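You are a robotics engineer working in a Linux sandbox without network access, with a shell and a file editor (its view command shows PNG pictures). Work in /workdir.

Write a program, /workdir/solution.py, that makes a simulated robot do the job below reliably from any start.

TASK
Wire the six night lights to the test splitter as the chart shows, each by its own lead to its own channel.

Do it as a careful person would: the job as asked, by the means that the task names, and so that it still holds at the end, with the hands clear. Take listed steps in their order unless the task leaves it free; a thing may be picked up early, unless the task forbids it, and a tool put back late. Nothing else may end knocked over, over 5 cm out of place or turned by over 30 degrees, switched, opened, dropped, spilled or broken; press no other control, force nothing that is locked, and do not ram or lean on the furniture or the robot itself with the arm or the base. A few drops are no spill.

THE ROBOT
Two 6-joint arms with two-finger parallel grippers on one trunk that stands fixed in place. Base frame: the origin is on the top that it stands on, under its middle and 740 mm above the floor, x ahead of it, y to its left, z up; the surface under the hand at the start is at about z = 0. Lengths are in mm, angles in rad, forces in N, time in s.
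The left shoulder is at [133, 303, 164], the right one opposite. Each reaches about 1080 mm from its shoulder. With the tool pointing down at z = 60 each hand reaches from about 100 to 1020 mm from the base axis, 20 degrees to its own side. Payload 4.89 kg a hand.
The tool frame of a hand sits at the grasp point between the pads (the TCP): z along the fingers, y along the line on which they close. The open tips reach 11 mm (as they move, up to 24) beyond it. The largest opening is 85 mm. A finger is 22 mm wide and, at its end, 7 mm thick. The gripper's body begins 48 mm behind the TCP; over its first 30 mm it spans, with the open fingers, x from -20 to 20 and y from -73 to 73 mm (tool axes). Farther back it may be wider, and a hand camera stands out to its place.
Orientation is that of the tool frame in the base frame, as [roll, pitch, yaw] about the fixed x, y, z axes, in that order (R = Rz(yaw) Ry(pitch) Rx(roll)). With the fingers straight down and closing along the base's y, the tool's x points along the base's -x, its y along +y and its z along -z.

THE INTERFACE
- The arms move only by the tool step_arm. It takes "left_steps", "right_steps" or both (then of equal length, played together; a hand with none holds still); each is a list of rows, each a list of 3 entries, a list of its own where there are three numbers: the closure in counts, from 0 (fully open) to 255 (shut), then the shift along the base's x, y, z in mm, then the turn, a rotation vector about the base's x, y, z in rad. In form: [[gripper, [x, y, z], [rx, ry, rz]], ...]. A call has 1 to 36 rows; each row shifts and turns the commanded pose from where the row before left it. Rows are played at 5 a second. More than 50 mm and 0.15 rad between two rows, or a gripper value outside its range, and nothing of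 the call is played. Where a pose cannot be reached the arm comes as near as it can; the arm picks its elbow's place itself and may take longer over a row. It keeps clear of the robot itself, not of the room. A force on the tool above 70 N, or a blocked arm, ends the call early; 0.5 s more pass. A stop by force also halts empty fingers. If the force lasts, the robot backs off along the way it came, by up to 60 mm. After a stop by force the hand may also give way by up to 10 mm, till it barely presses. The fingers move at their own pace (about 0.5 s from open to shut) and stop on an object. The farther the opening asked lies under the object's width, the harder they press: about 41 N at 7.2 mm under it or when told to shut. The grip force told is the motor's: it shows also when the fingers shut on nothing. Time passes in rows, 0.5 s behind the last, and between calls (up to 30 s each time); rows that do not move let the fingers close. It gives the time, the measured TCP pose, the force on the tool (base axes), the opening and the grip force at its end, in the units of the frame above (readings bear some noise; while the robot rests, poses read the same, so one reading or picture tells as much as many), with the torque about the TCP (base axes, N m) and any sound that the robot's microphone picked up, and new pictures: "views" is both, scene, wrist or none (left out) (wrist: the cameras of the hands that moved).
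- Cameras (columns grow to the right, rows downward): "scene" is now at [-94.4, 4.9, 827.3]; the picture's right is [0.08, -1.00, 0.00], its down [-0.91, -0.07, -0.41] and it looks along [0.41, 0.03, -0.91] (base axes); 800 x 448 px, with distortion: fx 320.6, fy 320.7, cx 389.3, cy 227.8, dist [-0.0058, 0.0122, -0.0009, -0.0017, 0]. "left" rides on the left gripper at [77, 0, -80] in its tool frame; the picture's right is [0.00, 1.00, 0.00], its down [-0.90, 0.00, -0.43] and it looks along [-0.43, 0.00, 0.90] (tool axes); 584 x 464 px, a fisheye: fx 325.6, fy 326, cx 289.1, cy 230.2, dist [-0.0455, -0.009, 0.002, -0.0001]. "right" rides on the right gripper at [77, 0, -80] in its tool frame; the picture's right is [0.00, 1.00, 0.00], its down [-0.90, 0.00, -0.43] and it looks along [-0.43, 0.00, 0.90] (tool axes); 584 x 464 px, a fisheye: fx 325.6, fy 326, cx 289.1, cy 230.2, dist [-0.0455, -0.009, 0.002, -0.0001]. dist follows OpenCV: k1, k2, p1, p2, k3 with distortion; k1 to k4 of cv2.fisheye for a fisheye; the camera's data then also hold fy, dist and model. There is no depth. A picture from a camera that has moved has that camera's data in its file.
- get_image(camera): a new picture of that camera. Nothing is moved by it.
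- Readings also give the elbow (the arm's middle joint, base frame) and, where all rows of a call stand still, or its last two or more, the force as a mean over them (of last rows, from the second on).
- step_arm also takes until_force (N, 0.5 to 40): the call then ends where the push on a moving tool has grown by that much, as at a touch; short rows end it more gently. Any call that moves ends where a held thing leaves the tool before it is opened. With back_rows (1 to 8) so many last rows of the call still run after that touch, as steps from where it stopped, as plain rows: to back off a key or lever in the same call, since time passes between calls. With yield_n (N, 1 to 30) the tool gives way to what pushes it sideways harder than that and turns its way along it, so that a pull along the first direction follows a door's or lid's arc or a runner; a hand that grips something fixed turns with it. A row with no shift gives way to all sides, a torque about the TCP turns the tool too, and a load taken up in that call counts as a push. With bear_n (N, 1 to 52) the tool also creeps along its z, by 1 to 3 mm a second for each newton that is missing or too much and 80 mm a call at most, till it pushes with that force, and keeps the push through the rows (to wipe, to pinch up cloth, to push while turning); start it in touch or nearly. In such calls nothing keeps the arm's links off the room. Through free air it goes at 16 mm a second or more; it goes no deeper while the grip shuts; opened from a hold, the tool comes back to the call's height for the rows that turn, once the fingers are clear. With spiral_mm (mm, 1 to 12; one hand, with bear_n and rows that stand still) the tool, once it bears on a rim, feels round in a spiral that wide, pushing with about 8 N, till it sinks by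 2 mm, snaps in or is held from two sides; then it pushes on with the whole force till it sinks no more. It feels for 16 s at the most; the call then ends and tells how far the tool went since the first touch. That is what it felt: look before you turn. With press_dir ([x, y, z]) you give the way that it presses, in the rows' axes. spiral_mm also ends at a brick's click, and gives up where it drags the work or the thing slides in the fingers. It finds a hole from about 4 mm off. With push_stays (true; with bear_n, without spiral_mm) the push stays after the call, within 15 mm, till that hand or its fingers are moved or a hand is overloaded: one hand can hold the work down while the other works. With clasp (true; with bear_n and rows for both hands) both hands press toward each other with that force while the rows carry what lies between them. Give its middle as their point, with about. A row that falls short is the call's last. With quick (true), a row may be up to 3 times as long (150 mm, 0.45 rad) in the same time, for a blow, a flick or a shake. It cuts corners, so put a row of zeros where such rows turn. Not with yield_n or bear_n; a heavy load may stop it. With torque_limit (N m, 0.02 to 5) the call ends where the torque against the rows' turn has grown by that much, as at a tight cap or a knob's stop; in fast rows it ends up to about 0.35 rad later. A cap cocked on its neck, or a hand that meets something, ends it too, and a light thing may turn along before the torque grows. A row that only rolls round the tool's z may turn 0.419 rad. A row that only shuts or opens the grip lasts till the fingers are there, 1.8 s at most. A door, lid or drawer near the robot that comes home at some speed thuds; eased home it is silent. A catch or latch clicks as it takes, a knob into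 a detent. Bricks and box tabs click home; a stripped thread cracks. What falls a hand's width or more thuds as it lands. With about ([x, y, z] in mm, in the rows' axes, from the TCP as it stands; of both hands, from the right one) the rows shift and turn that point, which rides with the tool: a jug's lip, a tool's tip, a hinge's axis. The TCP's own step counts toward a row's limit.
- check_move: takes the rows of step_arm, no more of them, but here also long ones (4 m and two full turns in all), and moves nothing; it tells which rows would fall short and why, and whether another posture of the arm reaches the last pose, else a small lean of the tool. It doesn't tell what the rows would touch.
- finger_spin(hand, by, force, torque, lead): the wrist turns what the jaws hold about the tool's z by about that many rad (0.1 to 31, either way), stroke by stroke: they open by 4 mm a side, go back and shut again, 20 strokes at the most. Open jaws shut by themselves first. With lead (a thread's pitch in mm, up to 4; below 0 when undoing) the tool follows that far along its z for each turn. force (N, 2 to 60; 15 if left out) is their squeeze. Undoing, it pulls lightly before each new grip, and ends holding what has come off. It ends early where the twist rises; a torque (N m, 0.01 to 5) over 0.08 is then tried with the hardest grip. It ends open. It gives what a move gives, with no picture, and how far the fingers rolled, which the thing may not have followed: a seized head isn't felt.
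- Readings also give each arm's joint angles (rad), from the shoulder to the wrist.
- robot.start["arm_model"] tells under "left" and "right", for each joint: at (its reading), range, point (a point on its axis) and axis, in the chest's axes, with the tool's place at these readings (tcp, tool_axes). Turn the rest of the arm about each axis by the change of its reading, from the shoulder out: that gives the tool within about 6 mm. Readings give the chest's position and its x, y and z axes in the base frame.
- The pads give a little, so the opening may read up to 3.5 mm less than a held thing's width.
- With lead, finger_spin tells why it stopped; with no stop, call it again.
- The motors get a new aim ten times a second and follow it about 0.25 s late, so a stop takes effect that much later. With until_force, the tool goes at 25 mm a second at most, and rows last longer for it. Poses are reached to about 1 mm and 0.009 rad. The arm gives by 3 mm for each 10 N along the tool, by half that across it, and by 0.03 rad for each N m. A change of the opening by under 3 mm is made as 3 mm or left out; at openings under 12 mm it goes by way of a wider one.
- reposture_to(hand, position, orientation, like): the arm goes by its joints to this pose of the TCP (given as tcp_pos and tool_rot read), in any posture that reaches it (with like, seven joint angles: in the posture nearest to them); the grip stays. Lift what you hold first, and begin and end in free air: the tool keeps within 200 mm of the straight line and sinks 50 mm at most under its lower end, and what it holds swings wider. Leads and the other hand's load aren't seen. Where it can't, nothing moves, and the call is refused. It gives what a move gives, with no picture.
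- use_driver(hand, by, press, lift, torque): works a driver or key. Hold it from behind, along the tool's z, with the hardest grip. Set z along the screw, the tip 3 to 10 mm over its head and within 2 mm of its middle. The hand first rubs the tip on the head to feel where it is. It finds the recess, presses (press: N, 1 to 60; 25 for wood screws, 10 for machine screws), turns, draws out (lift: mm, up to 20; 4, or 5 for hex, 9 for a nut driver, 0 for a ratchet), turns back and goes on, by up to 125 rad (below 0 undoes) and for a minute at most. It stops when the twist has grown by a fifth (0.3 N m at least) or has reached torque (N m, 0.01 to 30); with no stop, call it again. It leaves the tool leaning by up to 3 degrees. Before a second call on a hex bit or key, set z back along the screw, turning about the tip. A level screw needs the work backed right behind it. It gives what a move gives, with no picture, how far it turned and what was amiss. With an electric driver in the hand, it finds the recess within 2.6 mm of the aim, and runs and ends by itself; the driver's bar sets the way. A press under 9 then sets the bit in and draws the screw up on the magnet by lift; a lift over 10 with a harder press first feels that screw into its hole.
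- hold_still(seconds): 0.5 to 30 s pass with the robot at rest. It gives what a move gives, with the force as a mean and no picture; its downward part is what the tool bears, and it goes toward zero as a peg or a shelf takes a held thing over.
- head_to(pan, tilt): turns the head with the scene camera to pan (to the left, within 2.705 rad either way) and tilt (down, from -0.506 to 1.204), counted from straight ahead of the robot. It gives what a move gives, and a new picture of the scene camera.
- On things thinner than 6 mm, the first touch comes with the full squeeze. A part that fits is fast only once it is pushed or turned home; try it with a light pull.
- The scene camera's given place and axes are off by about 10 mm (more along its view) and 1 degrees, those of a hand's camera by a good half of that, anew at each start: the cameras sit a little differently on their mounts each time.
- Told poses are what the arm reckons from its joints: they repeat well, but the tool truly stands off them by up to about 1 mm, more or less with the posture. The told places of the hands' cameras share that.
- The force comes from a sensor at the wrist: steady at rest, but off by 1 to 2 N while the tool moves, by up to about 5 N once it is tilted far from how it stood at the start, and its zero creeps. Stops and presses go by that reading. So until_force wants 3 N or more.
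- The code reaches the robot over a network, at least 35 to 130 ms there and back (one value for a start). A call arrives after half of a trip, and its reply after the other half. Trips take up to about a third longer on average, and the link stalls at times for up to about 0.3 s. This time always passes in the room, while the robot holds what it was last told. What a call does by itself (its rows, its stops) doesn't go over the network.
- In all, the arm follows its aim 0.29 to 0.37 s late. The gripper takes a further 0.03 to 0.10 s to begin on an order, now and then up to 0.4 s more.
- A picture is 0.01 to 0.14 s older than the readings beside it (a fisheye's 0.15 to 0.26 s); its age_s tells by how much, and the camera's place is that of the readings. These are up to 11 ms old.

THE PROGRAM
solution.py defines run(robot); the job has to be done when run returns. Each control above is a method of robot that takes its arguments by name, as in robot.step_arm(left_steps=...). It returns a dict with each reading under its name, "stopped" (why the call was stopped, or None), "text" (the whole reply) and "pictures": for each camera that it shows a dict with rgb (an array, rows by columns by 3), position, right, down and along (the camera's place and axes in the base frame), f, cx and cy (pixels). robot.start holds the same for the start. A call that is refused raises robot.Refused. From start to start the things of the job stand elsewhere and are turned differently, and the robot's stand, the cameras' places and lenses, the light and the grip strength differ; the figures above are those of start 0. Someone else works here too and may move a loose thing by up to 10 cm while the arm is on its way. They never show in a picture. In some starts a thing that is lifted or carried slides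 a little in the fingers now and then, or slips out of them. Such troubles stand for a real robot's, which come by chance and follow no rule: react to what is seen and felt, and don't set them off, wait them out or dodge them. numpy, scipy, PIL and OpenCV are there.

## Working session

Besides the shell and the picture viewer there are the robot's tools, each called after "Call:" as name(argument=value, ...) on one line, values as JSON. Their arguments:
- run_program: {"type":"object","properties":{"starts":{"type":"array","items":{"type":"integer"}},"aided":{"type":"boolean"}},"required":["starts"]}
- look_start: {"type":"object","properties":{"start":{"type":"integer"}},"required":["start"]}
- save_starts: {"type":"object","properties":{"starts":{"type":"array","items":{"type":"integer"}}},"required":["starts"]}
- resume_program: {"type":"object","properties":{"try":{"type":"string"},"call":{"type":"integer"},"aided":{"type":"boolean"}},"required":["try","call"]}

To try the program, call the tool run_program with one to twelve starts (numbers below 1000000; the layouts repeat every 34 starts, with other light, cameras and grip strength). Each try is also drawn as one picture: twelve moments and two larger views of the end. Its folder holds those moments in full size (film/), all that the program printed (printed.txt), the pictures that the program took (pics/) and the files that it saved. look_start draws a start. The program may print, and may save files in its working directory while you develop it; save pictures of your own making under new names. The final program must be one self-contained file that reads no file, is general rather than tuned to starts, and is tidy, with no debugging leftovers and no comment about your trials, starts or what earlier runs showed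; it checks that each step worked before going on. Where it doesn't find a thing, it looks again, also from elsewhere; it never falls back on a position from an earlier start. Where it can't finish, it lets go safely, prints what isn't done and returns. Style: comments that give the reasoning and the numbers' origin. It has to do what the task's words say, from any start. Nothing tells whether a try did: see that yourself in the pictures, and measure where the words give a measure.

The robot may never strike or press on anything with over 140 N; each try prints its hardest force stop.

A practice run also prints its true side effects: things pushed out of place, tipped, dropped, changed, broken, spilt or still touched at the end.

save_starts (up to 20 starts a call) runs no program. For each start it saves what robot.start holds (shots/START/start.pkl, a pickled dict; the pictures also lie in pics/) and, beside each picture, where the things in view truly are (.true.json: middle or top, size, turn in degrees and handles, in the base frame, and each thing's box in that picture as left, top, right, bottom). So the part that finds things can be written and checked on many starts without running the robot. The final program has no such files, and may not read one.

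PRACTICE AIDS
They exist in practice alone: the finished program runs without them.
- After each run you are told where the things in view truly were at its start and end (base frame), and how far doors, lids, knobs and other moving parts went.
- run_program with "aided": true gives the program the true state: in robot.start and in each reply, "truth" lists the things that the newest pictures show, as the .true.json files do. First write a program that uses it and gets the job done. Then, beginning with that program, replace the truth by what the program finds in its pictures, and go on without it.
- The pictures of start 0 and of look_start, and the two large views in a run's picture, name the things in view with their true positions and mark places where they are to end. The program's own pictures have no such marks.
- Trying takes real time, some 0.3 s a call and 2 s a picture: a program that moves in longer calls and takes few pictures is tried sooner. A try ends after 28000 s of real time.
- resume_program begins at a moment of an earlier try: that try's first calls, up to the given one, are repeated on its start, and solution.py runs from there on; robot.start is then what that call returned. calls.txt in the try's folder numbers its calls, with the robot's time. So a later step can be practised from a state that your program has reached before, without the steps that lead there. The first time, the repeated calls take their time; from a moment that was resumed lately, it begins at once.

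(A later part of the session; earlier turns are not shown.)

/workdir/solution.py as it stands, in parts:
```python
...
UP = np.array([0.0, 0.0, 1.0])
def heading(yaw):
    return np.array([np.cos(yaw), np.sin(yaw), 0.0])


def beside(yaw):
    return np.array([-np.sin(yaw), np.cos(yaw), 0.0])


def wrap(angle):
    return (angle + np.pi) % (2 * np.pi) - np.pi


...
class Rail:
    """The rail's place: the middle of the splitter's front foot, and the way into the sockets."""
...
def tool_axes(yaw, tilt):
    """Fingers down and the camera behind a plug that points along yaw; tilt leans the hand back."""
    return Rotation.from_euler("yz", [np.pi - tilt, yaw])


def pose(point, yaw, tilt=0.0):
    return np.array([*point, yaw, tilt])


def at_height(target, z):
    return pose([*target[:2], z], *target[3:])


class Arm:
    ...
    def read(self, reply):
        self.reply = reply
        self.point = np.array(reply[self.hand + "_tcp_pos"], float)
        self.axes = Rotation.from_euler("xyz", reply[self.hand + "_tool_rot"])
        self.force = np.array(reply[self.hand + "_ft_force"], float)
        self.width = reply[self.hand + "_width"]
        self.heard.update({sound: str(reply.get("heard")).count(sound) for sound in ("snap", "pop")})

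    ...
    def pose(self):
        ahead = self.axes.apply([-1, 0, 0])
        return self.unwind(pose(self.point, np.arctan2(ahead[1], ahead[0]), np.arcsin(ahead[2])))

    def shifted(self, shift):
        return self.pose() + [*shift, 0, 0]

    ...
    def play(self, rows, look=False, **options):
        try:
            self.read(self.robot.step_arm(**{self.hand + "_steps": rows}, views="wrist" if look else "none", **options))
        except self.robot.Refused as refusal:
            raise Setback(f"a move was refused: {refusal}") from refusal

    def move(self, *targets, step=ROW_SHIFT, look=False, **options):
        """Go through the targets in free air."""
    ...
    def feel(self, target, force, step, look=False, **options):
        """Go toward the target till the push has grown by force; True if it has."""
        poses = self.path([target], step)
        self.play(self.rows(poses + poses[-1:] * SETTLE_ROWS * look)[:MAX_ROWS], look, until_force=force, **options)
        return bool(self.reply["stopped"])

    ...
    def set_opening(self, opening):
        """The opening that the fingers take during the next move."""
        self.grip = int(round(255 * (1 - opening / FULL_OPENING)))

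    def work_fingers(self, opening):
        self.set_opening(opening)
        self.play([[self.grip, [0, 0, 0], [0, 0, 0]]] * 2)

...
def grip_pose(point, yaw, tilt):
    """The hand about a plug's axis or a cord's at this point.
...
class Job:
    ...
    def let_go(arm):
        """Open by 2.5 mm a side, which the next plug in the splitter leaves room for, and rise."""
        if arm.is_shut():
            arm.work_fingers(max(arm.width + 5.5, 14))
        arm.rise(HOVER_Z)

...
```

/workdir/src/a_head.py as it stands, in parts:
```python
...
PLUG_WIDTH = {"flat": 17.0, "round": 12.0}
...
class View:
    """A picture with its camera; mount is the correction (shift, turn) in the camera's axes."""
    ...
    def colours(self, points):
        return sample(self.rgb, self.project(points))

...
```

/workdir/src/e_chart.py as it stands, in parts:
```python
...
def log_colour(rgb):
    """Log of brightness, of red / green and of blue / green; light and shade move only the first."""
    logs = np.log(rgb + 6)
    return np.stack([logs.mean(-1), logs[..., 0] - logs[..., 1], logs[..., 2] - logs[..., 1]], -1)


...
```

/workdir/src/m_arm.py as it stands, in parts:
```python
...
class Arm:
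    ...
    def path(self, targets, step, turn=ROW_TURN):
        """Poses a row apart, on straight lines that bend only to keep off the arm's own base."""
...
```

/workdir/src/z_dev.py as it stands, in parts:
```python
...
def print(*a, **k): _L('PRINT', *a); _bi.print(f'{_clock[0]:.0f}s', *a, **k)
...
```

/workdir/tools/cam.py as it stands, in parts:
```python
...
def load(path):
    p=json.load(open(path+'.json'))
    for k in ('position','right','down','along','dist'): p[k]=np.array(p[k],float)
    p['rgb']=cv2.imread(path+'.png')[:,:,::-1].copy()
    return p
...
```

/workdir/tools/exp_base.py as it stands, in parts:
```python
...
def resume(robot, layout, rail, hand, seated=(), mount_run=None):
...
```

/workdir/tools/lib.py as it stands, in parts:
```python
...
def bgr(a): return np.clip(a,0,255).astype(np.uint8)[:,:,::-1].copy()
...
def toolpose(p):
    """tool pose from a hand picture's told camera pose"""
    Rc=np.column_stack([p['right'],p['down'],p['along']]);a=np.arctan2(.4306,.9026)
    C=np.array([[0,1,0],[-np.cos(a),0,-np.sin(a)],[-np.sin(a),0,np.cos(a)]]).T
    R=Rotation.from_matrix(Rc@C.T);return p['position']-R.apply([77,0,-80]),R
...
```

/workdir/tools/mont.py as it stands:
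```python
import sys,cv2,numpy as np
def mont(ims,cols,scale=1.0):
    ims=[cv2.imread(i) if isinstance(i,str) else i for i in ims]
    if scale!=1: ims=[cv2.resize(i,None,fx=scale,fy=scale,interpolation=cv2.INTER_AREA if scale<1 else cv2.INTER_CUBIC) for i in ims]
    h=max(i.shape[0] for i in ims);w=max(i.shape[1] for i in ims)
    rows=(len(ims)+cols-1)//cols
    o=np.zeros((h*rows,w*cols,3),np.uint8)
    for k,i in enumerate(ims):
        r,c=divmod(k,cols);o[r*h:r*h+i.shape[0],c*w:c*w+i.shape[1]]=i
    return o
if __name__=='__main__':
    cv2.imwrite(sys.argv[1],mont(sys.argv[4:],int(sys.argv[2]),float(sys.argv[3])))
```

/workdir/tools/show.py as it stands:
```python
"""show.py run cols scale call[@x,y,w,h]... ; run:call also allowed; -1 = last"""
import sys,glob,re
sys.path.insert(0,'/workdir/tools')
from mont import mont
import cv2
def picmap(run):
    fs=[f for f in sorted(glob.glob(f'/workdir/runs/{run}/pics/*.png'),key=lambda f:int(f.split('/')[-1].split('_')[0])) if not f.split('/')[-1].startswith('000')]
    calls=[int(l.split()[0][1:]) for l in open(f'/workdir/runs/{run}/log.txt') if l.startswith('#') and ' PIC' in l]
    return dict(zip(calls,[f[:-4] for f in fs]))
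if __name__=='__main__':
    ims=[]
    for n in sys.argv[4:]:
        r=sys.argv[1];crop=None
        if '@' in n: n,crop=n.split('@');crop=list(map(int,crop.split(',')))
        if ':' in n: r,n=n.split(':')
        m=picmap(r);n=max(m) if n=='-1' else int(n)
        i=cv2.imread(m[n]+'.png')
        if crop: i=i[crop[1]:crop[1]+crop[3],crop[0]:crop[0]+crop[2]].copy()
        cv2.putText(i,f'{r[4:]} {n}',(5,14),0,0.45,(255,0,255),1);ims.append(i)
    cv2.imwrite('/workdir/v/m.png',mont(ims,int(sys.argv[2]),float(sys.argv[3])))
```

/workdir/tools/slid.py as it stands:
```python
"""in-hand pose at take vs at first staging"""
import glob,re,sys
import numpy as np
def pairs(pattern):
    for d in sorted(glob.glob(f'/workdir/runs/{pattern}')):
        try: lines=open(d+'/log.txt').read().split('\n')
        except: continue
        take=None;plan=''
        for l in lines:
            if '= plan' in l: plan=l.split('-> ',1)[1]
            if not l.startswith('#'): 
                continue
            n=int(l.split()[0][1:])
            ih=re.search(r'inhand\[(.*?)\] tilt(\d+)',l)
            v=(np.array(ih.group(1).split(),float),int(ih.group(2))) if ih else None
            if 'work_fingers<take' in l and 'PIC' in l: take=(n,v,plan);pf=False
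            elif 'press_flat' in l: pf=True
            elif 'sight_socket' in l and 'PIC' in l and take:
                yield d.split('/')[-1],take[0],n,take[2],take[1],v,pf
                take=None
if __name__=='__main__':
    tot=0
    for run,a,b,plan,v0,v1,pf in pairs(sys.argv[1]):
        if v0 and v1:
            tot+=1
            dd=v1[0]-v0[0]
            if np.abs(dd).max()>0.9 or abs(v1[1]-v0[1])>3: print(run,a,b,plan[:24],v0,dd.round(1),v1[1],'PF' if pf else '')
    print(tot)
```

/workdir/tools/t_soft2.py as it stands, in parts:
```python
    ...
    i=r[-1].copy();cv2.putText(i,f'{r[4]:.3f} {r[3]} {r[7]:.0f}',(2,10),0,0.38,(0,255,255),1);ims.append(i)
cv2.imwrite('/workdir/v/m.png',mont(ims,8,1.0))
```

```bash
cd /workdir; sed -n 1,30p src/c_mount.py; grep -n "def log_colour" -A5 src/*.py; cat > tools/t_slide.py <<'E'
from lib import *
from slid import pairs
from show import picmap
import os
data=[]
for run,a,b,plan,v0,v1,pf in pairs('01[2-9]*'):
    if pf or run[:3] in('015','017','018'): continue
    m=picmap(run)
    if a not in m or b not in m: continue
    w=plan.split()
    if w[2] not in('flat','round'): continue
    data.append(dict(run=run,a=a,b=b,hand=w[0][1:],colour=w[1],kind=w[2],v0=v0,v1=v1,fa=m[a],fb=m[b],plan=plan))
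print(len(data))
pickle.dump(data,open('/workdir/v/slide.pkl','wb'))
E
cd tools; python3 t_slide.py
```

```text
# The four edges of an open finger's pad that the hand camera sees against the room (tool frame).
PAD_EDGES = np.array([[[11.0, 48.95, 2.0], [11.0, 48.95, 7.0]], [[9.5, 48.2, 10.2], [9.5, 44.0, 10.15]],
                      [[6.5, 42.65, 11.85], [-6.5, 42.65, 11.85]], [[-10.7, 42.45, 6.0], [-10.7, 42.4, -23.0]]])
PAD_MIDDLE = np.array([0.0, 46.0, -5.0])
MOUNT_SPREAD = np.array([3.3, 3.3, 6.6, 0.007, 0.007, 0.007])   # of a hand camera about its told place


def outline_steps(grey, pixels, normals, reach):
    """How far along each normal the picture brightens fastest, and how fast."""
    steps = np.arange(-reach, reach + 0.01, 0.25)
    profile = sample(grey, pixels[:, None] + steps[:, None] * normals[:, None])
    slope = ndimage.gaussian_filter1d(profile, 3.0, axis=1, order=1, mode="nearest")
    peak = np.maximum(slope - 0.6 * slope.max(1, keepdims=True), 0) + 1e-9
    return peak @ steps / peak.sum(1), slope.max(1)


def find_mount(pictures, point, axes):
    """The hand camera's true seat, from where it sees its own open fingers.

    The fingers stay put in all of an arm's pictures, so each pixel's brightest value gives
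    them a light ground.  point and axes are the tool's pose in the last picture.
    """
    grey = np.max([np.asarray(picture["rgb"], np.float32).mean(-1) for picture in pictures], axis=0)
    edges = [np.linspace(*edge, int(norm(edge[1] - edge[0])) + 4) for edge in PAD_EDGES]
    local = np.concatenate([np.stack([line, line + (line[1] - line[0]) / 10, 0 * line + PAD_MIDDLE], 1)
                            for line in edges])
    outline = point + axes.apply(np.concatenate([local, local * [1, -1, 1]]).reshape(-1, 3)).reshape(-1, 3, 3)

    def seen(mount):
        pixels, ahead, middle = np.moveaxis(View(pictures[-1], mount).project(outline), 1, 0)
src/e_chart.py:10:def log_colour(rgb):
src/e_chart.py-11-    """Log of brightness, of red / green and of blue / green; light and shade move only the first."""
src/e_chart.py-12-    logs = np.log(rgb + 6)
src/e_chart.py-13-    return np.stack([logs.mean(-1), logs[..., 0] - logs[..., 1], logs[..., 2] - logs[..., 1]], -1)
src/e_chart.py-14-
src/e_chart.py-15-
308
```

```bash
cd /workdir/tools; cat > t_slide2.py <<'E'
from lib import *
data=pickle.load(open('/workdir/v/slide.pkl','rb'))
def strip(p,kind):
    pt,ax=toolpose(p);v=View(p)
    x,y=np.mgrid[-12:45:0.5,-PLUG_WIDTH[kind]/2+0.5:PLUG_WIDTH[kind]/2-0.4:0.5]
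    return v.colours(pt+ax.apply(np.stack([x,y,0*x+17],-1).reshape(-1,3)).reshape(*x.shape,3))
def edges(s):
    l=log_colour(s)
    return np.sqrt(np.sqrt(sum(ndimage.gaussian_gradient_magnitude(l[...,i],1.0)**2 for i in range(3)))).astype(np.float32)
def shift(a,b):
    A,B=edges(a),edges(b)
    m=cv2.matchTemplate(B,A[30:80],cv2.TM_CCOEFF_NORMED)[:,0]
    return (m.argmax()-30)*0.5,m.max(),m[28:33].max()
def tail(v):
    c,t=v;t=np.radians(t-90)
    x=c[0]+16*np.cos(t)+3*np.sin(t);z=c[2]+16*np.sin(t)-3*np.cos(t)
    return 77-(77-x)*97/(z+80)
rows=[];ims=[]
for d in data:
    a,b=strip(load(d['fa']),d['kind']),strip(load(d['fb']),d['kind'])
    s,sc,s0=shift(a,b)
    pred=tail(d['v1'])-tail(d['v0']) if d['v0'] and d['v1'] else np.nan
    rows.append((s,sc,s0,pred))
    if abs(s)>1.2 or abs(pred)>1.8 or sc<0.55:
        print(d['run'],d['b'],d['colour'],d['kind'],s,round(float(sc),2),round(float(s0),2),'pred',round(pred,1), d['v1'] and d['v1'][1])
        im=np.zeros((114,70,3));im[:,:a.shape[1]]=a;im[:,34:34+b.shape[1]]=b;im=bgr(im[::-1]);cv2.putText(im,f'{s}',(0,10),0,0.35,(255,0,255));ims.append(im)
r=np.array(rows);print(np.percentile(r[:,1],[1,5,50]),np.unique(r[:,0],return_counts=True))
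cv2.imwrite('/workdir/v/m.png',mont(ims,10,2.0))
E
python3 t_slide2.py
```

```text
016_start14 68 black round -7.0 0.48 0.48 pred 0.2 90
016_start14 380 green flat 1.5 0.2 0.2 pred nan None
016_start14 483 green flat 0.0 0.25 0.25 pred nan None
016_start3 543 black flat -1.5 0.48 0.44 pred 0.1 89
016_start35 99 blue flat 0.5 0.89 0.89 pred 2.0 92
016_start35 229 white round -3.0 0.84 0.8 pred -2.4 92
016_start41 21 green flat 0.0 0.51 0.51 pred nan None
016_start41 259 white flat 0.0 0.55 0.55 pred -0.9 90
016_start43 21 black flat 0.0 0.81 0.81 pred 1.8 90
016_start43 266 red flat 0.0 0.85 0.85 pred 1.8 100
016_start47 244 green round -5.0 0.6 0.53 pred nan None
016_start47 283 yellow round -1.5 0.74 0.73 pred -0.2 90
016_start47 310 white round 0.0 0.39 0.39 pred -0.5 90
016_start47 330 white flat 15.5 0.44 0.23 pred -1.1 81
016_start51 81 black round 0.0 0.55 0.55 pred 0.5 90
016_start57 82 blue flat 2.0 0.84 0.84 pred 1.7 96
016_start64 50 green flat 1.5 0.85 0.84 pred nan None
016_start64 344 red round 9.0 0.42 0.06 pred 12.8 102
016_start64 510 red flat 1.0 0.89 0.89 pred 2.4 95
016_start66 21 black flat 1.5 0.53 0.52 pred 3.9 106
016_start66 230 white flat -5.0 0.43 0.4 pred 1.3 96
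019_start11 81 black flat 1.5 0.68 0.68 pred 0.9 94
019_start13 173 blue flat 2.0 0.89 0.8 pred 2.6 92
019_start13 217 red flat 1.5 0.92 0.9 pred 1.6 92
019_start13 267 green round -2.0 0.66 0.65 pred nan None
019_start14 84 blue flat 0.0 0.72 0.72 pred 1.9 90
019_start51 231 white flat 0.5 0.64 0.64 pred 2.0 94
019_start57 41 black flat 2.0 0.46 0.42 pred 5.5 124
019_start57 167 blue round -2.5 0.76 0.75 pred -3.8 90
019_start57 381 red round -1.5 0.85 0.85 pred -1.0 90
019_start59 42 black flat 1.5 0.76 0.74 pred 1.8 92
019_start59 161 white flat 1.5 0.75 0.73 pred 2.6 96
019_start64 42 green flat 3.0 0.66 0.65 pred nan None
019_start7 21 green flat -5.0 0.65 0.49 pred nan None
019_start7 219 white round -1.0 0.46 0.46 pred -0.3 89
019_start7 261 red flat 0.0 0.67 0.67 pred 1.9 92
[0.42 0.56 0.8 ] (array([-7. , -5. , -3. , -2.5, -2. , -1.5, -1. , -0.5,  0. ,  0.5,  1. ,  1.5,  2. ,  3. ,  9. , 15.5]), array([  1,   3,   1,   1,   1,   3,   9,  46, 193,  25,  12,   7,   3,   1,   1,   1]))
```

View /workdir/v/m.png

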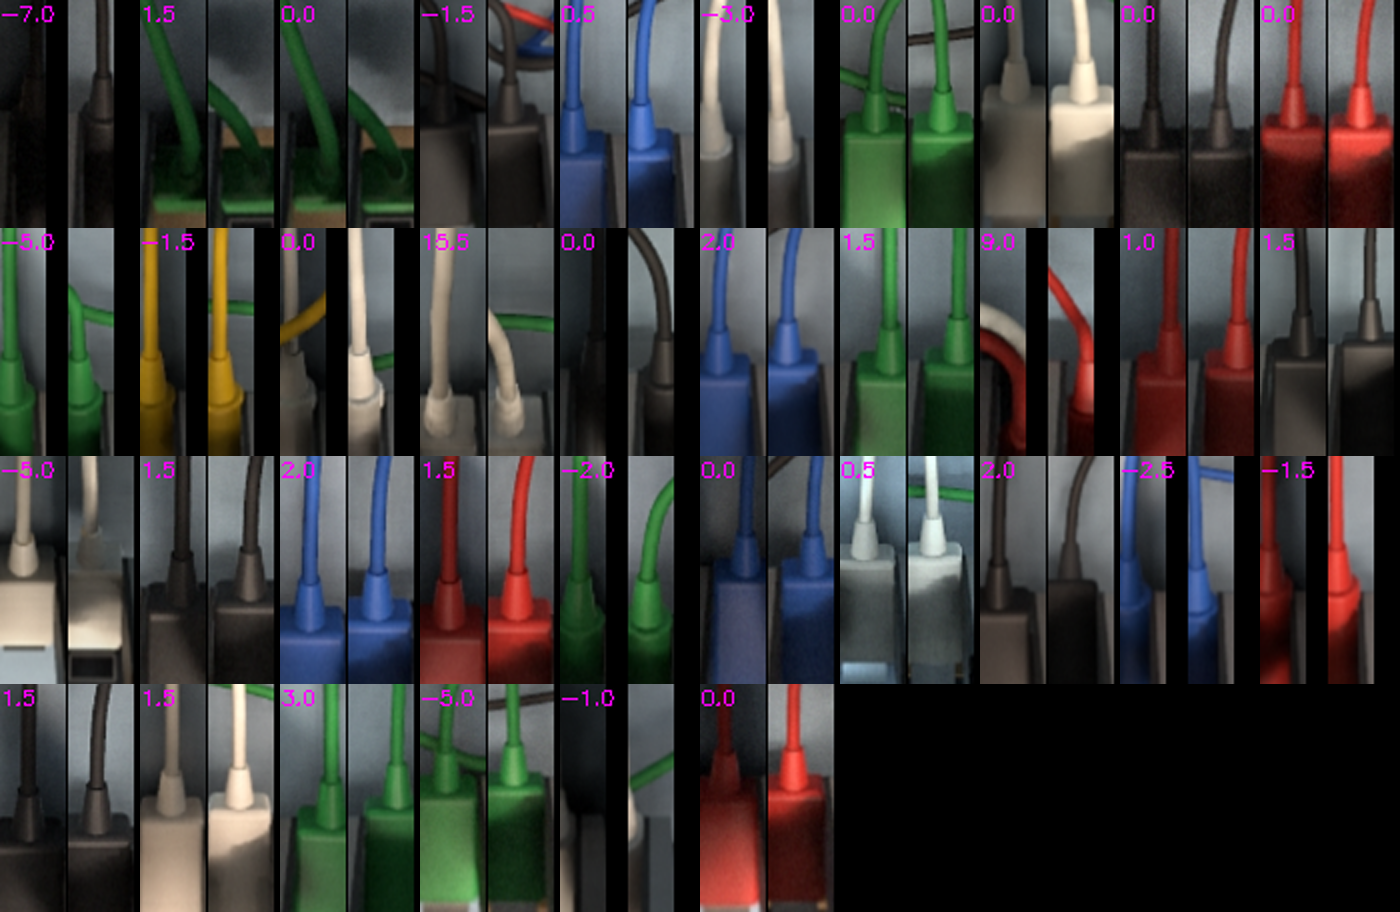

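```bash
cd /workdir; for r in runs/016* runs/019*; do python3 tools/sum.py $(basename $r) | grep -E '\|40:|\|12:.*\|12:' | sed -E "s/^(#[0-9]+) .*<(\w+ \w+ \w+) .*> /$(basename $r) \1 \2 /" | cut -c1-300; done; grep -h 'work_fingers<take<press_home' runs/01[2-9]*/log.txt | awk '{print $(NF-1), $NF}' | tr '\n' ';'
```

```text
016_start14 #34 right green flat w16.8 |12:1.4 |19:1.5 |40:1.6
016_start14 #148 right blue flat w16.8 inhand[-2.3  0.1 19.2] tilt90 |12:2.4 |19:4.9 |27:4.9 |40:9.1*
016_start14 #214 right blue flat w17.2 inhand[-2.5 -0.2 21.5] tilt85 |12:-0.5 |19:3.7 |27:4.3 |40:9.0*
016_start14 #237 right green flat w16.8 |12:1.7 |19:1.8 |27:1.9 |12:1.9 |19:2.1 |27:2.1 |40:2.5
016_start14 #297 right green flat w17.2 |12:2.5 |19:2.5 |27:2.5 |40:3.0
016_start14 #347 right green flat w16.8 |12:2.8 |19:2.9 |27:3.0 |40:3.3
016_start14 #377 right green flat w16.8 |12:0.1 |19:0.1 |12:-0.1 |19:-0.1 |12:0.5 |19:0.7 |40:3.1
016_start14 #436 right green flat w16.8 |12:2.6 |19:2.7 |27:2.7 |12:2.6 |19:2.7 |27:2.9 |12:3.1 |19:3.2 |27:4.7 |40:5.4
016_start14 #480 right green flat w17.2 |12:-0.2 |19:-0.1 |12:0.0 |19:0.1 |12:0.4 |19:0.7 |40:3.3
016_start14 #539 right green flat w16.8 |12:2.4 |19:2.4 |27:2.6 |40:2.9
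016_start14 #591 right green flat w17.2 |12:2.3 |19:2.4 |27:2.6 |40:2.7
016_start3 #284 right green flat w16.7 |12:0.2 |19:3.7 |27:4.3 |40:6.7
016_start3 #356 right yellow flat w16.7 inhand[-1.7  0.3 18.8] tilt82 |12:0.5 |19:3.3 |27:3.4 |40:6.5
016_start3 #405 right white flat w17.1 inhand[-0.7 -0.1 18.3] tilt85 |12:2.8 |19:3.8 |27:5.6 |40:10.1*
016_start3 #540 right black flat w17.5 inhand[-2.  -0.4 21.2] tilt89 |12:0.1 |19:0.2 |40:4.6
016_start38 #174 right yellow flat w16.8 inhand[-2.7 -0.  22. ] tilt90 |12:2.9 |19:5.3 |27:5.3 |40:10.1*
016_start38 #503 right white round w11.5 inhand[-4.  -0.5 14.7] tilt66 |12:1.3 |19:1.6 |27:4.2 |40:4.5
016_start41 #282 left red flat w17.3 inhand[-3.  -0.3 19.6] tilt90 |12:0.2 |19:0.4 |40:10.0*
016_start43 #262 left red flat w17.2 inhand[-1.8  1.1 17.9] tilt99 |12:2.2 |19:2.3 |27:2.3 |12:2.2 |19:2.2 |27:2.2 |12:2.3 |19:2.3 |27:2.4 |12:2.6 |19:3.5 |27:5.2 |40:7.9
016_start47 #327 right white flat w16.8 inhand[-3.3 -0.1 20.5] tilt81 |12:1.1 |19:1.1 |40:1.0
016_start51 #236 right white flat w16.9 inhand[-2.7 -0.4 21.5] tilt90 |12:4.2 |19:6.5 |27:6.4 |40:11.5*
016_start59 #292 left red flat w16.8 inhand[-0.4  0.1 17.6] tilt100 |12:1.8 |19:1.8 |27:2.0 |40:13.1
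016_start64 #46 left green flat w17.2 |12:3.6 |19:4.7 |27:8.1 |40:9.7*
    871s #340 870.7s move<carry l [275.4  89.2 480. ] F[ 0.3 -0.5 -1. ] w11.5 uf18 HEARD pop |12:2.0 |19:2.6 |27:4.4 |12:4.6 |19:4.9 |27:6.5 |12:12.3 |19:12.2 |27:12.5 |12:7.0 |19:7.3 |27:9.9 |12:14.3 |19:15.1 |27:15.1 |12:15.1 |19:15.2 |27:16.2 |12:15.5 |19:21.4 |27:22.0 |12:15.6 |19:16.5 |27:17.8 
016_start64 #527 right red round w11.5 inhand[-2.5  0.3 17.8] tilt99 |12:1.9 |19:1.9 |27:1.8 |12:1.8 |19:1.8 |27:1.7 |12:1.8 |19:1.8 |27:1.8 |12:5.6 |19:6.0 |27:10.9*
016_start66 #17 left black flat w16.8 inhand[-2.9 -0.3 19.7] tilt90 |12:1.7 |19:2.5 |27:2.5 |40:4.9
016_start66 #226 right white flat w16.8 inhand[-2.8 -0.4 24.6] tilt90 |12:6.0 |19:7.7 |27:9.9 |40:12.3*
019_start13 #169 left blue flat w16.9 inhand[-3.7 -0.9 19.7] tilt90 |12:-1.3 |19:2.0 |27:5.7 |40:7.6*
019_start13 #213 left red flat w16.9 inhand[-2.4  0.8 19.1] tilt90 |12:-0.7 |19:-0.7 |12:0.1 |19:1.1 |40:8.3*
019_start13 #350 right white flat w16.9 inhand[-2.9 -0.2 19.7] tilt82 |12:1.2 |19:4.5 |27:5.2 |40:6.2
019_start35 #37 left green flat w16.8 |12:0.2 |19:5.5 |27:7.3 |40:9.6*
019_start51 #37 left green flat w16.9 |12:2.4 |19:3.1 |27:5.6 |40:8.0*
019_start51 #228 right white flat w16.9 inhand[-1.8  0.2 19.1] tilt90 |12:4.0 |19:5.5 |27:5.6 |40:10.0*
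019_start57 #37 left black flat w16.8 inhand[-3.6 -0.4 19.5] tilt90 |12:2.4 |19:4.3 |27:7.9 |12:8.5 |19:9.5 |27:10.9 |12:11.0 |19:10.5 |27:12.5 |12:11.9 |19:12.0 |27:12.3 |12:13.0 |19:13.3 |27:15.3 |12:15.3 |19:15.3 |27:16.2 |12:15.4 |19:15.8 |27:16.5 |12:9.7 |19:14.8 |27:14.8 |12:13.9 |19:14.3 |27:
019_start57 #538 left black flat w17.1 inhand[-12.1  -0.4  11.6] tilt54 ~wz26.9/25.2 ~wz30./17.1 ~Pz25.1/16.8 ~wz26.9/16.8 |12:3.2 |19:3.4 |27:3.4 |40:4.3 |12:3.6 |19:3.8 |27:3.7 |40:3.9 |12:3.4 |19:4.9 |27:4.9 |40:6.3
019_start59 #240 left red flat w17.2 inhand[-1.7  0.2 17.8] tilt100 ~wz25.8/24.8 ~wz30.9/17.2 ~Pz24.3/16.8 ~wz24.9/16.8 |12:4.9 |19:4.9 |27:5.0 |40:12.2
019_start64 #38 left green flat w16.8 |12:2.8 |19:2.7 |27:2.8 |40:6.2
019_start64 #169 right green flat w16.8 |12:-0.1 |19:-0.0 |12:-0.0 |19:0.0 |12:0.5 |19:0.5 |12:3.6 |19:4.3 |27:8.8*
019_start7 #17 left green flat w16.8 |12:1.1 |19:2.6 |27:5.3 |40:7.1*
w17.2 PIC;w0.0 PIC;w0.0 PIC;w6.8 PIC;w6.8 PIC;w6.8 PIC;w0.0 PIC;w0.0 PIC;w0.0 PIC;w0.0 PIC;w0.0 PIC;w0.0 PIC;w0.0 PIC;w0.0 PIC;w0.0 PIC;w0.0 PIC;w0.0 PIC;w7.6 PIC;w7.6 PIC;w7.6 PIC;w0.0 PIC;w16.8 PIC;w0.0 PIC;w16.8 PIC;w0.0 PIC;w0.0 PIC;w0.0 PIC;w16.9 PIC;w7.7 PIC;w0.0 PIC;w0.0 PIC;
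```

```bash
cd /workdir; cat tools/exp_base.py; echo ------; cat tools/exp_level2.py; echo; sed -n 225,232p runs/019_start64/calls.txt | cut -c1-200; awk '/^#22[2-9] /' runs/019_start64/log.txt | cut -c1-200; grep -m1 'Rail(' <(tac runs/019_start64/log.txt)
```

```text
CHART = {'blue':(0,8),'black':(1,6),'red':(2,7),'green':(3,11),'yellow':(4,9),'white':(5,10)}
def resume(robot, layout, rail, hand, seated=(), mount_run=None):
    import pickle
    st = pickle.load(open(f'/workdir/shots/{layout}/start.pkl', 'rb'))
    robot.start['arm_model'] = st['arm_model']
    robot.start['pictures'] = {**st['pictures'], **robot.start.get('pictures', {})}
    for t in robot.start.get('truth') or []: _T[t['name']] = t
    job = Job(_Spy(robot)); job.rail = rail; job.bench = Bench(job.arms, rail, CHART)
    for s in seated: job.bench.note_plug(s, True)
    for a in job.arms:
        a.parked = a.hand != hand
        if a.hand == hand: a.finger_pictures = []; arm = a
    return job, arm
------

def level_take(hold, H=6.0):
    arm = hold.arm
    if not hold.spot.plug or hold.pose[2] > 40: return _take(hold)
    arm.set_opening(hold.spot.opening)
    arm.move(at_height(hold.pose, CARRY_Z), at_height(hold.pose, hold.pose[2] + 26), step=20)
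    arm.feel(at_height(hold.pose, hold.pose[2] + H), 6, 5)
    arm.work_fingers(hold.spot.width - 2); print('light', arm.width, arm.reply[arm.hand + '_grasp_force'], arm.point, arm.force)
    arm.play([[arm.grip, [0, 0, 0], [0, 0, 0]]], look=True)
    aim = hold.pose[2] - 8
    arm.play(arm.rows(arm.path([at_height(hold.pose, aim)], 2)), look=True)
    print('pressed dz', round(arm.point[2] - hold.pose[2], 1), arm.width, arm.reply[arm.hand + '_grasp_force'], arm.force)
    arm.play([[arm.grip, [0, 0, arm.point[2] - aim], [0, 0, 0]]], look=True)
    print('eased dz', round(arm.point[2] - hold.pose[2], 1), arm.width, arm.reply[arm.hand + '_grasp_force'], arm.force)
    arm.work_fingers(0); print('shut', arm.width, arm.point[2] - hold.pose[2], arm.force)
_take = Job.take
def run(robot):
    global _CAP
    _CAP = 1500
    job, arm = resume(robot, 4, Rail(394.56,480.67,-0.00165), 'right', (0,1,2,3,4,6,7,8,9,11))
    Job.take = staticmethod(level_take)
    job.scan(arm, arm.pose())
    job.bench.plugs['white'] = job.bench.find_plugs('white')
    try:
      for i in range(8):
        try:
            if not job.step(): break
        except Setback as s: print(s); job.free_hands()
    except _Cap: print('CAP')
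    job.report()

225 609.9 s step_arm
226 611.9 s step_arm
227 613.2 s step_arm
228 614.9 s step_arm
229 616.2 s step_arm
230 616.4 s check_move
231 618.8 s step_arm
232 620.9 s check_move
#222 607.0s move<look_from<scan<close_in l [105.3 -47.4 110.2] F[ 0.5 -0.3 -0.4] w85.1 PIC
#225 609.9s move<take l [115.7 -46.3  51.2] F[ 0.5  0.  -0.3] w25.3
#226 611.9s feel<take l [115.8 -46.8  27.8] F[ 0.5 -2.1  5. ] w25.3 uf6
#227 613.2s work_fingers<take l [115.8 -45.6  26.1] F[-0.3 -0.1  4. ] w11.3 PIC inhand[ 1.  -1.3 17.1] tilt90
#228 614.9s work_fingers<let_go<free_hands l [115.7 -45.7  25.2] F[ 0.3 -0.3 -0.2] w16.8
#229 616.2s move<rise<let_go<free_hands l [115.9 -45.4 110.5] F[ 0.6 -0.4 -0.9] w16.8
   = find_socket 2 [-0.35 -0.17] 0.78 Rail(443.43,131.25,0.00042)
```

```bash
cd /workdir; cat > tools/exp_topple.py <<'E'

def state(arm, name):
    arm.play([[arm.grip, [0, 0, 0], [0, 0, 0]]] * 2, look=True)
    t = _T.get(name); print('   state', t and (t['centre'], t['yaw'], t['tilt']), arm.width)
    return t
def retake(arm, name):
    arm.set_opening(85); arm.move(at_height(arm.pose(), 110), look=True)
    t = state(arm, name)
    yaw = np.radians(t['yaw'] - 90); p = grip_pose(np.array([*t['centre'][:2], 6.0]) - 2.5 * heading(yaw), yaw, 0)
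    arm.set_opening(25); arm.move(at_height(p, 90), at_height(p, 45), step=20); arm.feel(p, 6, 5); arm.work_fingers(0)
    print('width', arm.width); return p
def sweep(arm, side, way):
    yaw = arm.pose()[3]
    arm.work_fingers(arm.width + 8)
    arm.move(*[arm.shifted(side * across * beside(yaw) + up * UP) for across, up in way], step=4)
def roll(arm, angle, lift):
    yaw = arm.pose()[3]
    arm.move(arm.shifted(lift * UP))
    n = int(abs(angle) / 0.12) + 1
    arm.play([[arm.grip, [0, 0, 0], (heading(yaw) * angle / n).tolist()]] * n, about=[0, 0, -19.5], until_force=8)
    print('rolled', arm.reply['stopped'])
    arm.work_fingers(30)
    arm.move(arm.shifted(60 * UP))
def run(robot):
    global _CAP
    _CAP = 1500
    job, arm = resume(robot, 30, Rail(443.43,131.25,0.00042), 'left', ())
    name = 'red flat plug'
    arm.grip = 255
    p = pose([150, -20, 25.5], np.radians(7))
    arm.move(at_height(arm.pose(), 60), at_height(p, 60), at_height(p, 40), step=20); arm.feel(p, 5, 5)
    side = 1
    for i, kind in enumerate(['diag', 'level', 'roll', 'diag', 'level', 'roll', 'diag', 'roll']):
        for k in range(3):
            if arm.width < 13: break
            print('make edge'); roll(arm, np.radians(68) * (1 if (i + k) % 2 else -1), 24); retake(arm, name)
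        print('try', kind, side, arm.width)
        if kind == 'diag': sweep(arm, side, [(0, 3), (4, 6), (10, 11), (18, 13)])
        elif kind == 'level': sweep(arm, side, [(0, 12), (20, 12)])
        else: roll(arm, -side * np.radians(50), 14)
        retake(arm, name)
        if i % 3 == 2: side = -side
    job.let_go(arm)
E
cat src/[a-z]_*.py tools/exp_base.py tools/exp_topple.py > solution.py; python3 -m pyflakes solution.py; grep -n "_T\[" tools/exp_base.py src/z_dev.py
```

```text
tools/exp_base.py:7:    for t in robot.start.get('truth') or []: _T[t['name']] = t
src/z_dev.py:54:            for t in r.get('truth') or []: _T[t['name']] = t
python3.13: No module named pyflakes
```

Call:
resume_program(try="019_start64", call=227, aided=true)

```text
start 64: the program crashed; ended at 641 s after 17 calls; force stops 0; side effects: nl lead red is still touched; picture: runs/020_start64/film.png
truly, at the start (base frame, mm): black lead middle [342.0, 25.0, 2.0]; black flat plug middle [325.0, 123.0, 6.0], turned -177.0 degrees; black round plug middle [365.0, 126.0, 6.0], turned -177.0 degrees; red lead middle [275.0, 261.0, 4.0]; red flat plug middle [237.0, 370.0, 6.0], turned -170.0 degrees; red round plug middle [271.0, 379.0, 6.0], turned -176.0 degrees; blue lead middle [365.0, -166.0, 2.0]; blue flat plug middle [342.0, -52.0, 6.0], turned -178.0 degrees; blue round plug middle [382.0, -51.0, 6.0], turned -178.0 degrees; yellow lead middle [257.0, -183.0, 2.0]; yellow flat plug middle [223.0, -71.0, 6.0], turned -173.0 degrees; yellow round plug middle [263.0, -66.0, 6.0], turned -173.0 degrees; white lead middle [256.0, 2.0, 4.0]; white flat plug middle [208.0, 87.0, 6.0], turned 174.0 degrees; white round plug middle [248.0, 83.0, 6.0], turned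 174.0 degrees; green lead middle [289.0, 269.0, 4.0]
truly, at the end (base frame, mm): black lead middle [365.0, 330.0, 14.0]; red lead middle [35.0, -45.0, 16.0]; red flat plug middle [140.0, -28.0, 9.0], turned 73.0 degrees; red round plug middle [149.0, -8.0, 6.0], turned 104.0 degrees; blue lead middle [319.0, 249.0, 22.0]; blue flat plug middle [430.0, 208.0, 33.0], turned 90.0 degrees; blue round plug middle [431.0, 282.0, 33.0], turned -90.0 degrees; yellow lead middle [257.0, -184.0, 2.0]; yellow flat plug middle [223.0, -72.0, 6.0], turned -173.0 degrees; yellow round plug middle [263.0, -67.0, 6.0], turned -173.0 degrees; white lead middle [256.0, 4.0, 3.0]; white flat plug middle [210.0, 87.0, 6.0], turned 171.0 degrees; white round plug middle [253.0, 91.0, 6.0], turned 169.0 degrees; green lead middle [386.0, -49.0, 29.0]; green flat plug middle [431.0, 114.0, 33.0], turned -87.0 degrees; green round plug middle [431.0, -208.0, 34.0], turned -91.0 degrees
617s try diag 1 10.8
624s    state ([141.0, -26.0, 9.0], 69.0, 90) 84.9
629s width 0.0
629s try level 1 0.0
635s    state ([140.0, -26.0, 9.0], 70.0, 90) 84.9
640s width 0.0
640s try roll 1 0.0
Traceback (most recent call last):
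  File "solution.py", line 1650, in run
    else: roll(arm, -side * np.radians(50), 14)
          ~~~~^^^^^^^^^^^^^^^^^^^^^^^^^^^^^^^^^
  File "solution.py", line 1628, in roll
    arm.move(arm.shifted(lift * UP))
    ~~~~~~~~^^^^^^^^^^^^^^^^^^^^^^^^
  File "solution.py", line 666, in move
    raise Setback(f"the {self.hand} arm was stopped: {self.reply['stopped']}")
<run_path>.Setback: the left arm was stopped: stopped in row 1 (left hand): the held thing left the tool; the commanded pose is now the measured one
```

```bash
cd /workdir; cut -c1-170 runs/020_start64/log.txt | head -30; ls runs/020_start64/pics; python3 - <<'E'
import sys,glob;sys.path.insert(0,'tools')
from mont import mont;import cv2
fs=sorted(glob.glob('runs/020_start64/pics/*.png'));cv2.imwrite('v/m.png',mont([cv2.imread(f) for f in fs[:3]],3,0.8))
E
```

```text
#1 615.5s move l [149.9 -19.8  39.3] F[ 0.2 -0.4  0. ] w11.3
#2 616.8s feel l [150.2 -20.1  35.2] F[ 0.5 -0.2  1. ] w10.8 uf5 STOP
PRINT try diag 1 10.8
#3 618.4s work_fingers<sweep l [150.  -19.8  35.3] F[ 0.2 -0.3 -0.3] w18.9
#4 620.7s move<sweep l [147.7  -2.4  48.3] F[ 0.4  0.  -0.5] w18.9
#5 622.3s move<retake l [147.5  -2.  110.3] F[ 0.6 -0.3 -0.7] w84.9 PIC
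#6 623.5s state<retake l [147.6  -2.  110.3] F[ 0.4 -0.5 -0.8] w84.9 PIC
PRINT    state ([141.0, -26.0, 9.0], 69.0, 90) 84.9
#7 625.8s move<retake l [139.  -25.1  45. ] F[ 0.3 -0.6 -0.6] w25.3
#8 627.0s feel<retake l [139.6 -25.2  39.5] F[0.5 0.2 1.7] w25.3 uf6 STOP
#9 628.6s work_fingers<retake l [139.4 -25.2  40.2] F[0.4 0.4 2.7] w0.0
PRINT width 0.0
PRINT try level 1 0.0
#10 629.8s work_fingers<sweep l [138.7 -25.6  40.4] F[1.1 0.8 2.9] w7.6
#11 632.6s move<sweep l [146.3  -6.8  51.7] F[ 0.1 -0.5 -0.4] w8.1
#12 634.2s move<retake l [146.   -6.5 109.9] F[ 0.2 -0.5 -0.7] w84.9 PIC
#13 635.4s state<retake l [146.   -6.5 109.9] F[ 0.1 -0.5 -0.7] w84.9 PIC
PRINT    state ([140.0, -26.0, 9.0], 70.0, 90) 84.9
#14 637.2s move<retake l [137.9 -25.3  44.9] F[ 0.3 -0.8 -0.5] w25.3
#15 638.5s feel<retake l [138.2 -25.2  39.5] F[ 0.4 -0.9  0.5] w25.3 uf6 STOP
#16 640.1s work_fingers<retake l [138.4 -25.3  40.3] F[ 0.8 -0.1  1.3] w0.0
PRINT width 0.0
PRINT try roll 1 0.0
#17 641.0s move<roll l [137.6 -25.5  53.1] F[ 0.8 -0.1 -0.8] w0.0 STOP !!stopped in row 1 (left hand): the held thing left the tool; the commanded pose is now the measure
262_left.json
262_left.png
268_left.json
268_left.png
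269_left.json
269_left.png
275_left.json
275_left.png
276_left.json
276_left.png
```

View /workdir/v/m.png

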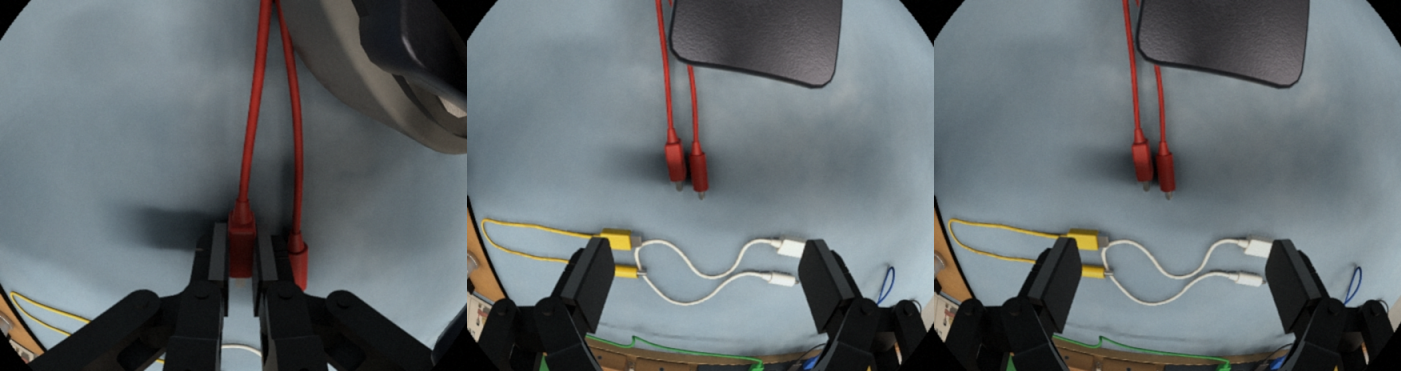

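```bash
cd /workdir; python3 - <<'E'
s=open('tools/exp_topple.py').read()
s=s.replace("p = pose([150, -20, 25.5], np.radians(7))\n    arm.move(at_height(arm.pose(), 60), at_height(p, 60)","p = pose([150, 140, 25.5], np.radians(70))\n    arm.move(at_height(arm.pose(), 100), at_height(p, 100)")
s=s.replace("arm.move(arm.shifted(lift * UP))","arm.play([[arm.grip, [0, 0, lift], [0, 0, 0]]])")
s=s.replace("print('   state', t and (t['centre'], t['yaw'], t['tilt']), arm.width)","print('   state', t and (t['centre'], t['yaw'], t['tilt']))")
open('tools/exp_topple.py','w').write(s)
E
cat src/[a-z]_*.py tools/exp_base.py tools/exp_topple.py > solution.py
```

```text
(no output)
```

Call:
resume_program(try="019_start64", call=227, aided=true)

```text
start 64: the program crashed; ended at 652 s after 20 calls; force stops 0; side effects: nl lead white a is still touched; picture: runs/021_start64/film.png
truly, at the start (base frame, mm): black lead middle [342.0, 25.0, 2.0]; black flat plug middle [325.0, 123.0, 6.0], turned -177.0 degrees; black round plug middle [365.0, 126.0, 6.0], turned -177.0 degrees; red lead middle [275.0, 261.0, 4.0]; red flat plug middle [237.0, 370.0, 6.0], turned -170.0 degrees; red round plug middle [271.0, 379.0, 6.0], turned -176.0 degrees; blue lead middle [365.0, -166.0, 2.0]; blue flat plug middle [342.0, -52.0, 6.0], turned -178.0 degrees; blue round plug middle [382.0, -51.0, 6.0], turned -178.0 degrees; yellow lead middle [257.0, -183.0, 2.0]; yellow flat plug middle [223.0, -71.0, 6.0], turned -173.0 degrees; yellow round plug middle [263.0, -66.0, 6.0], turned -173.0 degrees; white lead middle [256.0, 2.0, 4.0]; white flat plug middle [208.0, 87.0, 6.0], turned 174.0 degrees; white round plug middle [248.0, 83.0, 6.0], turned 174.0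 degrees; green lead middle [289.0, 269.0, 4.0]
truly, at the end (base frame, mm): black lead middle [365.0, 330.0, 14.0]; black flat plug middle [431.0, 176.0, 33.0], turned 91.0 degrees; red lead middle [113.0, 16.0, 5.0]; red flat plug middle [130.0, 128.0, 6.0], turned -12.0 degrees; red round plug middle [241.0, 13.0, 6.0], turned -95.0 degrees; blue lead middle [319.0, 249.0, 22.0]; blue flat plug middle [430.0, 208.0, 33.0], turned 90.0 degrees; yellow lead middle [257.0, -184.0, 2.0]; yellow flat plug middle [223.0, -72.0, 6.0], turned -173.0 degrees; yellow round plug middle [263.0, -67.0, 6.0], turned -173.0 degrees; white lead middle [257.0, 4.0, 3.0]; white flat plug middle [213.0, 86.0, 5.0], turned 172.0 degrees; white round plug middle [253.0, 91.0, 6.0], turned 169.0 degrees; green lead middle [386.0, -49.0, 29.0]; green flat plug middle [431.0, 114.0, 33.0], turned -87.0 degrees; green round plug middle [431.0, -208.0, 34.0], turned -91.0 degrees
619s try diag 1 10.8
626s    state ([134.0, 137.0, 9.0], -2.0, 90)
634s width 11.3
634s try level 1 11.3
641s    state ([141.0, 123.0, 6.0], -20.0, 90)
646s width 16.8
646s make edge
650s rolled stopped in row 10 (left hand): the force on the tool changed by as much as was asked; the commanded pose now lies on the row's line, as far along as the tool got
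Traceback (most recent call last):
  File "solution.py", line 654, in play
    self.read(self.robot.step_arm(**{self.hand + "_steps": rows}, views="wrist" if look else "none", **options))
              ~~~~~~~~~~~~~~~~~~~^^^^^^^^^^^^^^^^^^^^^^^^^^^^^^^^^^^^^^^^^^^^^^^^^^^^^^^^^^^^^^^^^^^^^^^^^^^^^^
  File "solution.py", line 1553, in g
    r = f(**k); _n[0] += 1; _clock[0] = r.get('clock', _clock[0])
Refused: row 1 steps farther than a row can; nothing moved

The above exception was the direct cause of the following exception:

Traceback (most recent call last):
  File "solution.py", line 1646, in run
    print('make edge'); roll(arm, np.radians(68) * (1 if (i + k) % 2 else -1), 24); retake(arm, name)
                        ~~~~^^^^^^^^^^^^^^^^^^^^^^^^^^^^^^^^^^^^^^^^^^^^^^^^^^^^^^
  File "solution.py", line 1633, in roll
    arm.move(arm.shifted(60 * UP))
    ~~~~~~~~^^^^^^^^^^^^^^^^^^^^^^
  File "solution.py", line 664, in move
    self.play(rows[first:first + MAX_ROWS], look and first + MAX_ROWS >= len(rows), **options)
    ~~~~~~~~~^^^^^^^^^^^^^^^^^^^^^^^^^^^^^^^^^^^^^^^^^^^^^^^^^^^^^^^^^^^^^^^^^^^^^^^^^^^^^^^^^
  File "solution.py", line 656, in play
    raise Setback(f"a move was refused: {refusal}") from refusal
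<run_path>.Setback: a move was refused: row 1 steps farther than a row can; nothing moved
```

```bash
cd /workdir; python3 - <<'E'
s=open('tools/exp_topple.py').read()
s=s.replace("yaw = np.radians(t['yaw'] - 90);","yaw = np.radians(t['yaw'] - 90); yaw += np.pi * (abs(wrap(yaw - arm.pose()[3])) > 1.57);")
s=s.replace("    arm.move(arm.shifted(60 * UP))\n","    arm.play([[arm.grip, [0, 0, 30], [0, 0, 0]]] * 2)\n    back = (tool_axes(yaw, 0) * arm.axes.inv()).as_rotvec()\n    arm.play([[arm.grip, [0, 0, 0], (back / 12).tolist()]] * 12)\n")
a=s.index("    side = 1");b=s.index("    job.let_go")
s=s[:a]+'''    for i, (kind, side) in enumerate([('level', 1), ('level', -1), ('diag', -1), ('level', 1), ('level', -1), ('roll', 1), ('roll', -1), ('diag', 1), ('diag', -1)]):
        for k in range(2):
            if arm.width < 13: break
            print('make edge'); roll(arm, np.radians(66) * (1 if (i + k) % 2 else -1), 30); retake(arm, name)
        print('try', kind, side, arm.width)
        if arm.width > 13 or arm.width < 9: break
        if kind == 'diag': sweep(arm, side, [(0, 3), (4, 6), (10, 11), (18, 13)])
        elif kind == 'level': sweep(arm, side, [(0, 12), (20, 12)])
        else: roll(arm, -side * np.radians(50), 14)
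        retake(arm, name)
'''+s[b:]
open('tools/exp_topple.py','w').write(s)
E
cat src/[a-z]_*.py tools/exp_base.py tools/exp_topple.py > solution.py
```

```text
(no output)
```

Call:
resume_program(try="019_start64", call=227, aided=true)

```text
start 64: the program ran to its end; ended at 680 s after 38 calls; force stops 0; side effects: nl lead red is still touched; picture: runs/022_start64/film.png
truly, at the start (base frame, mm): black lead middle [342.0, 25.0, 2.0]; black flat plug middle [325.0, 123.0, 6.0], turned -177.0 degrees; black round plug middle [365.0, 126.0, 6.0], turned -177.0 degrees; red lead middle [275.0, 261.0, 4.0]; red flat plug middle [237.0, 370.0, 6.0], turned -170.0 degrees; red round plug middle [271.0, 379.0, 6.0], turned -176.0 degrees; blue lead middle [365.0, -166.0, 2.0]; blue flat plug middle [342.0, -52.0, 6.0], turned -178.0 degrees; blue round plug middle [382.0, -51.0, 6.0], turned -178.0 degrees; yellow lead middle [257.0, -183.0, 2.0]; yellow flat plug middle [223.0, -71.0, 6.0], turned -173.0 degrees; yellow round plug middle [263.0, -66.0, 6.0], turned -173.0 degrees; white lead middle [256.0, 2.0, 4.0]; white flat plug middle [208.0, 87.0, 6.0], turned 174.0 degrees; white round plug middle [248.0, 83.0, 6.0], turned 174.0 degrees; green lead middle [289.0, 269.0, 4.0]
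truly, at the end (base frame, mm): black lead middle [365.0, 330.0, 14.0]; black flat plug middle [431.0, 176.0, 33.0], turned 91.0 degrees; red lead middle [107.0, 13.0, 5.0]; red flat plug middle [119.0, 130.0, 6.0], turned -10.0 degrees; red round plug middle [232.0, 7.0, 6.0], turned -97.0 degrees; blue lead middle [319.0, 249.0, 22.0]; blue flat plug middle [430.0, 208.0, 33.0], turned 90.0 degrees; blue round plug middle [431.0, 282.0, 33.0], turned -90.0 degrees; yellow lead middle [257.0, -184.0, 2.0]; yellow flat plug middle [223.0, -72.0, 6.0], turned -173.0 degrees; yellow round plug middle [263.0, -67.0, 6.0], turned -173.0 degrees; white lead middle [256.0, 4.0, 2.0]; white flat plug middle [210.0, 87.0, 6.0], turned 171.0 degrees; white round plug middle [253.0, 91.0, 6.0], turned 169.0 degrees; green lead middle [386.0, -49.0, 29.0]; green flat plug middle [431.0, 114.0, 33.0], turned -87.0 degrees
619s try level 1 10.8
626s    state ([132.0, 135.0, 9.0], -2.0, 90)
631s width 11.3
631s try level -1 11.3
638s    state ([140.0, 123.0, 6.0], -20.0, 90)
643s width 16.8
643s make edge
646s rolled None
655s    state ([131.0, 126.0, 6.0], -15.0, 90)
660s width 16.8
660s make edge
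664s rolled None
672s    state ([118.0, 130.0, 6.0], -10.0, 90)
677s width 16.8
677s try diag -1 16.8
```

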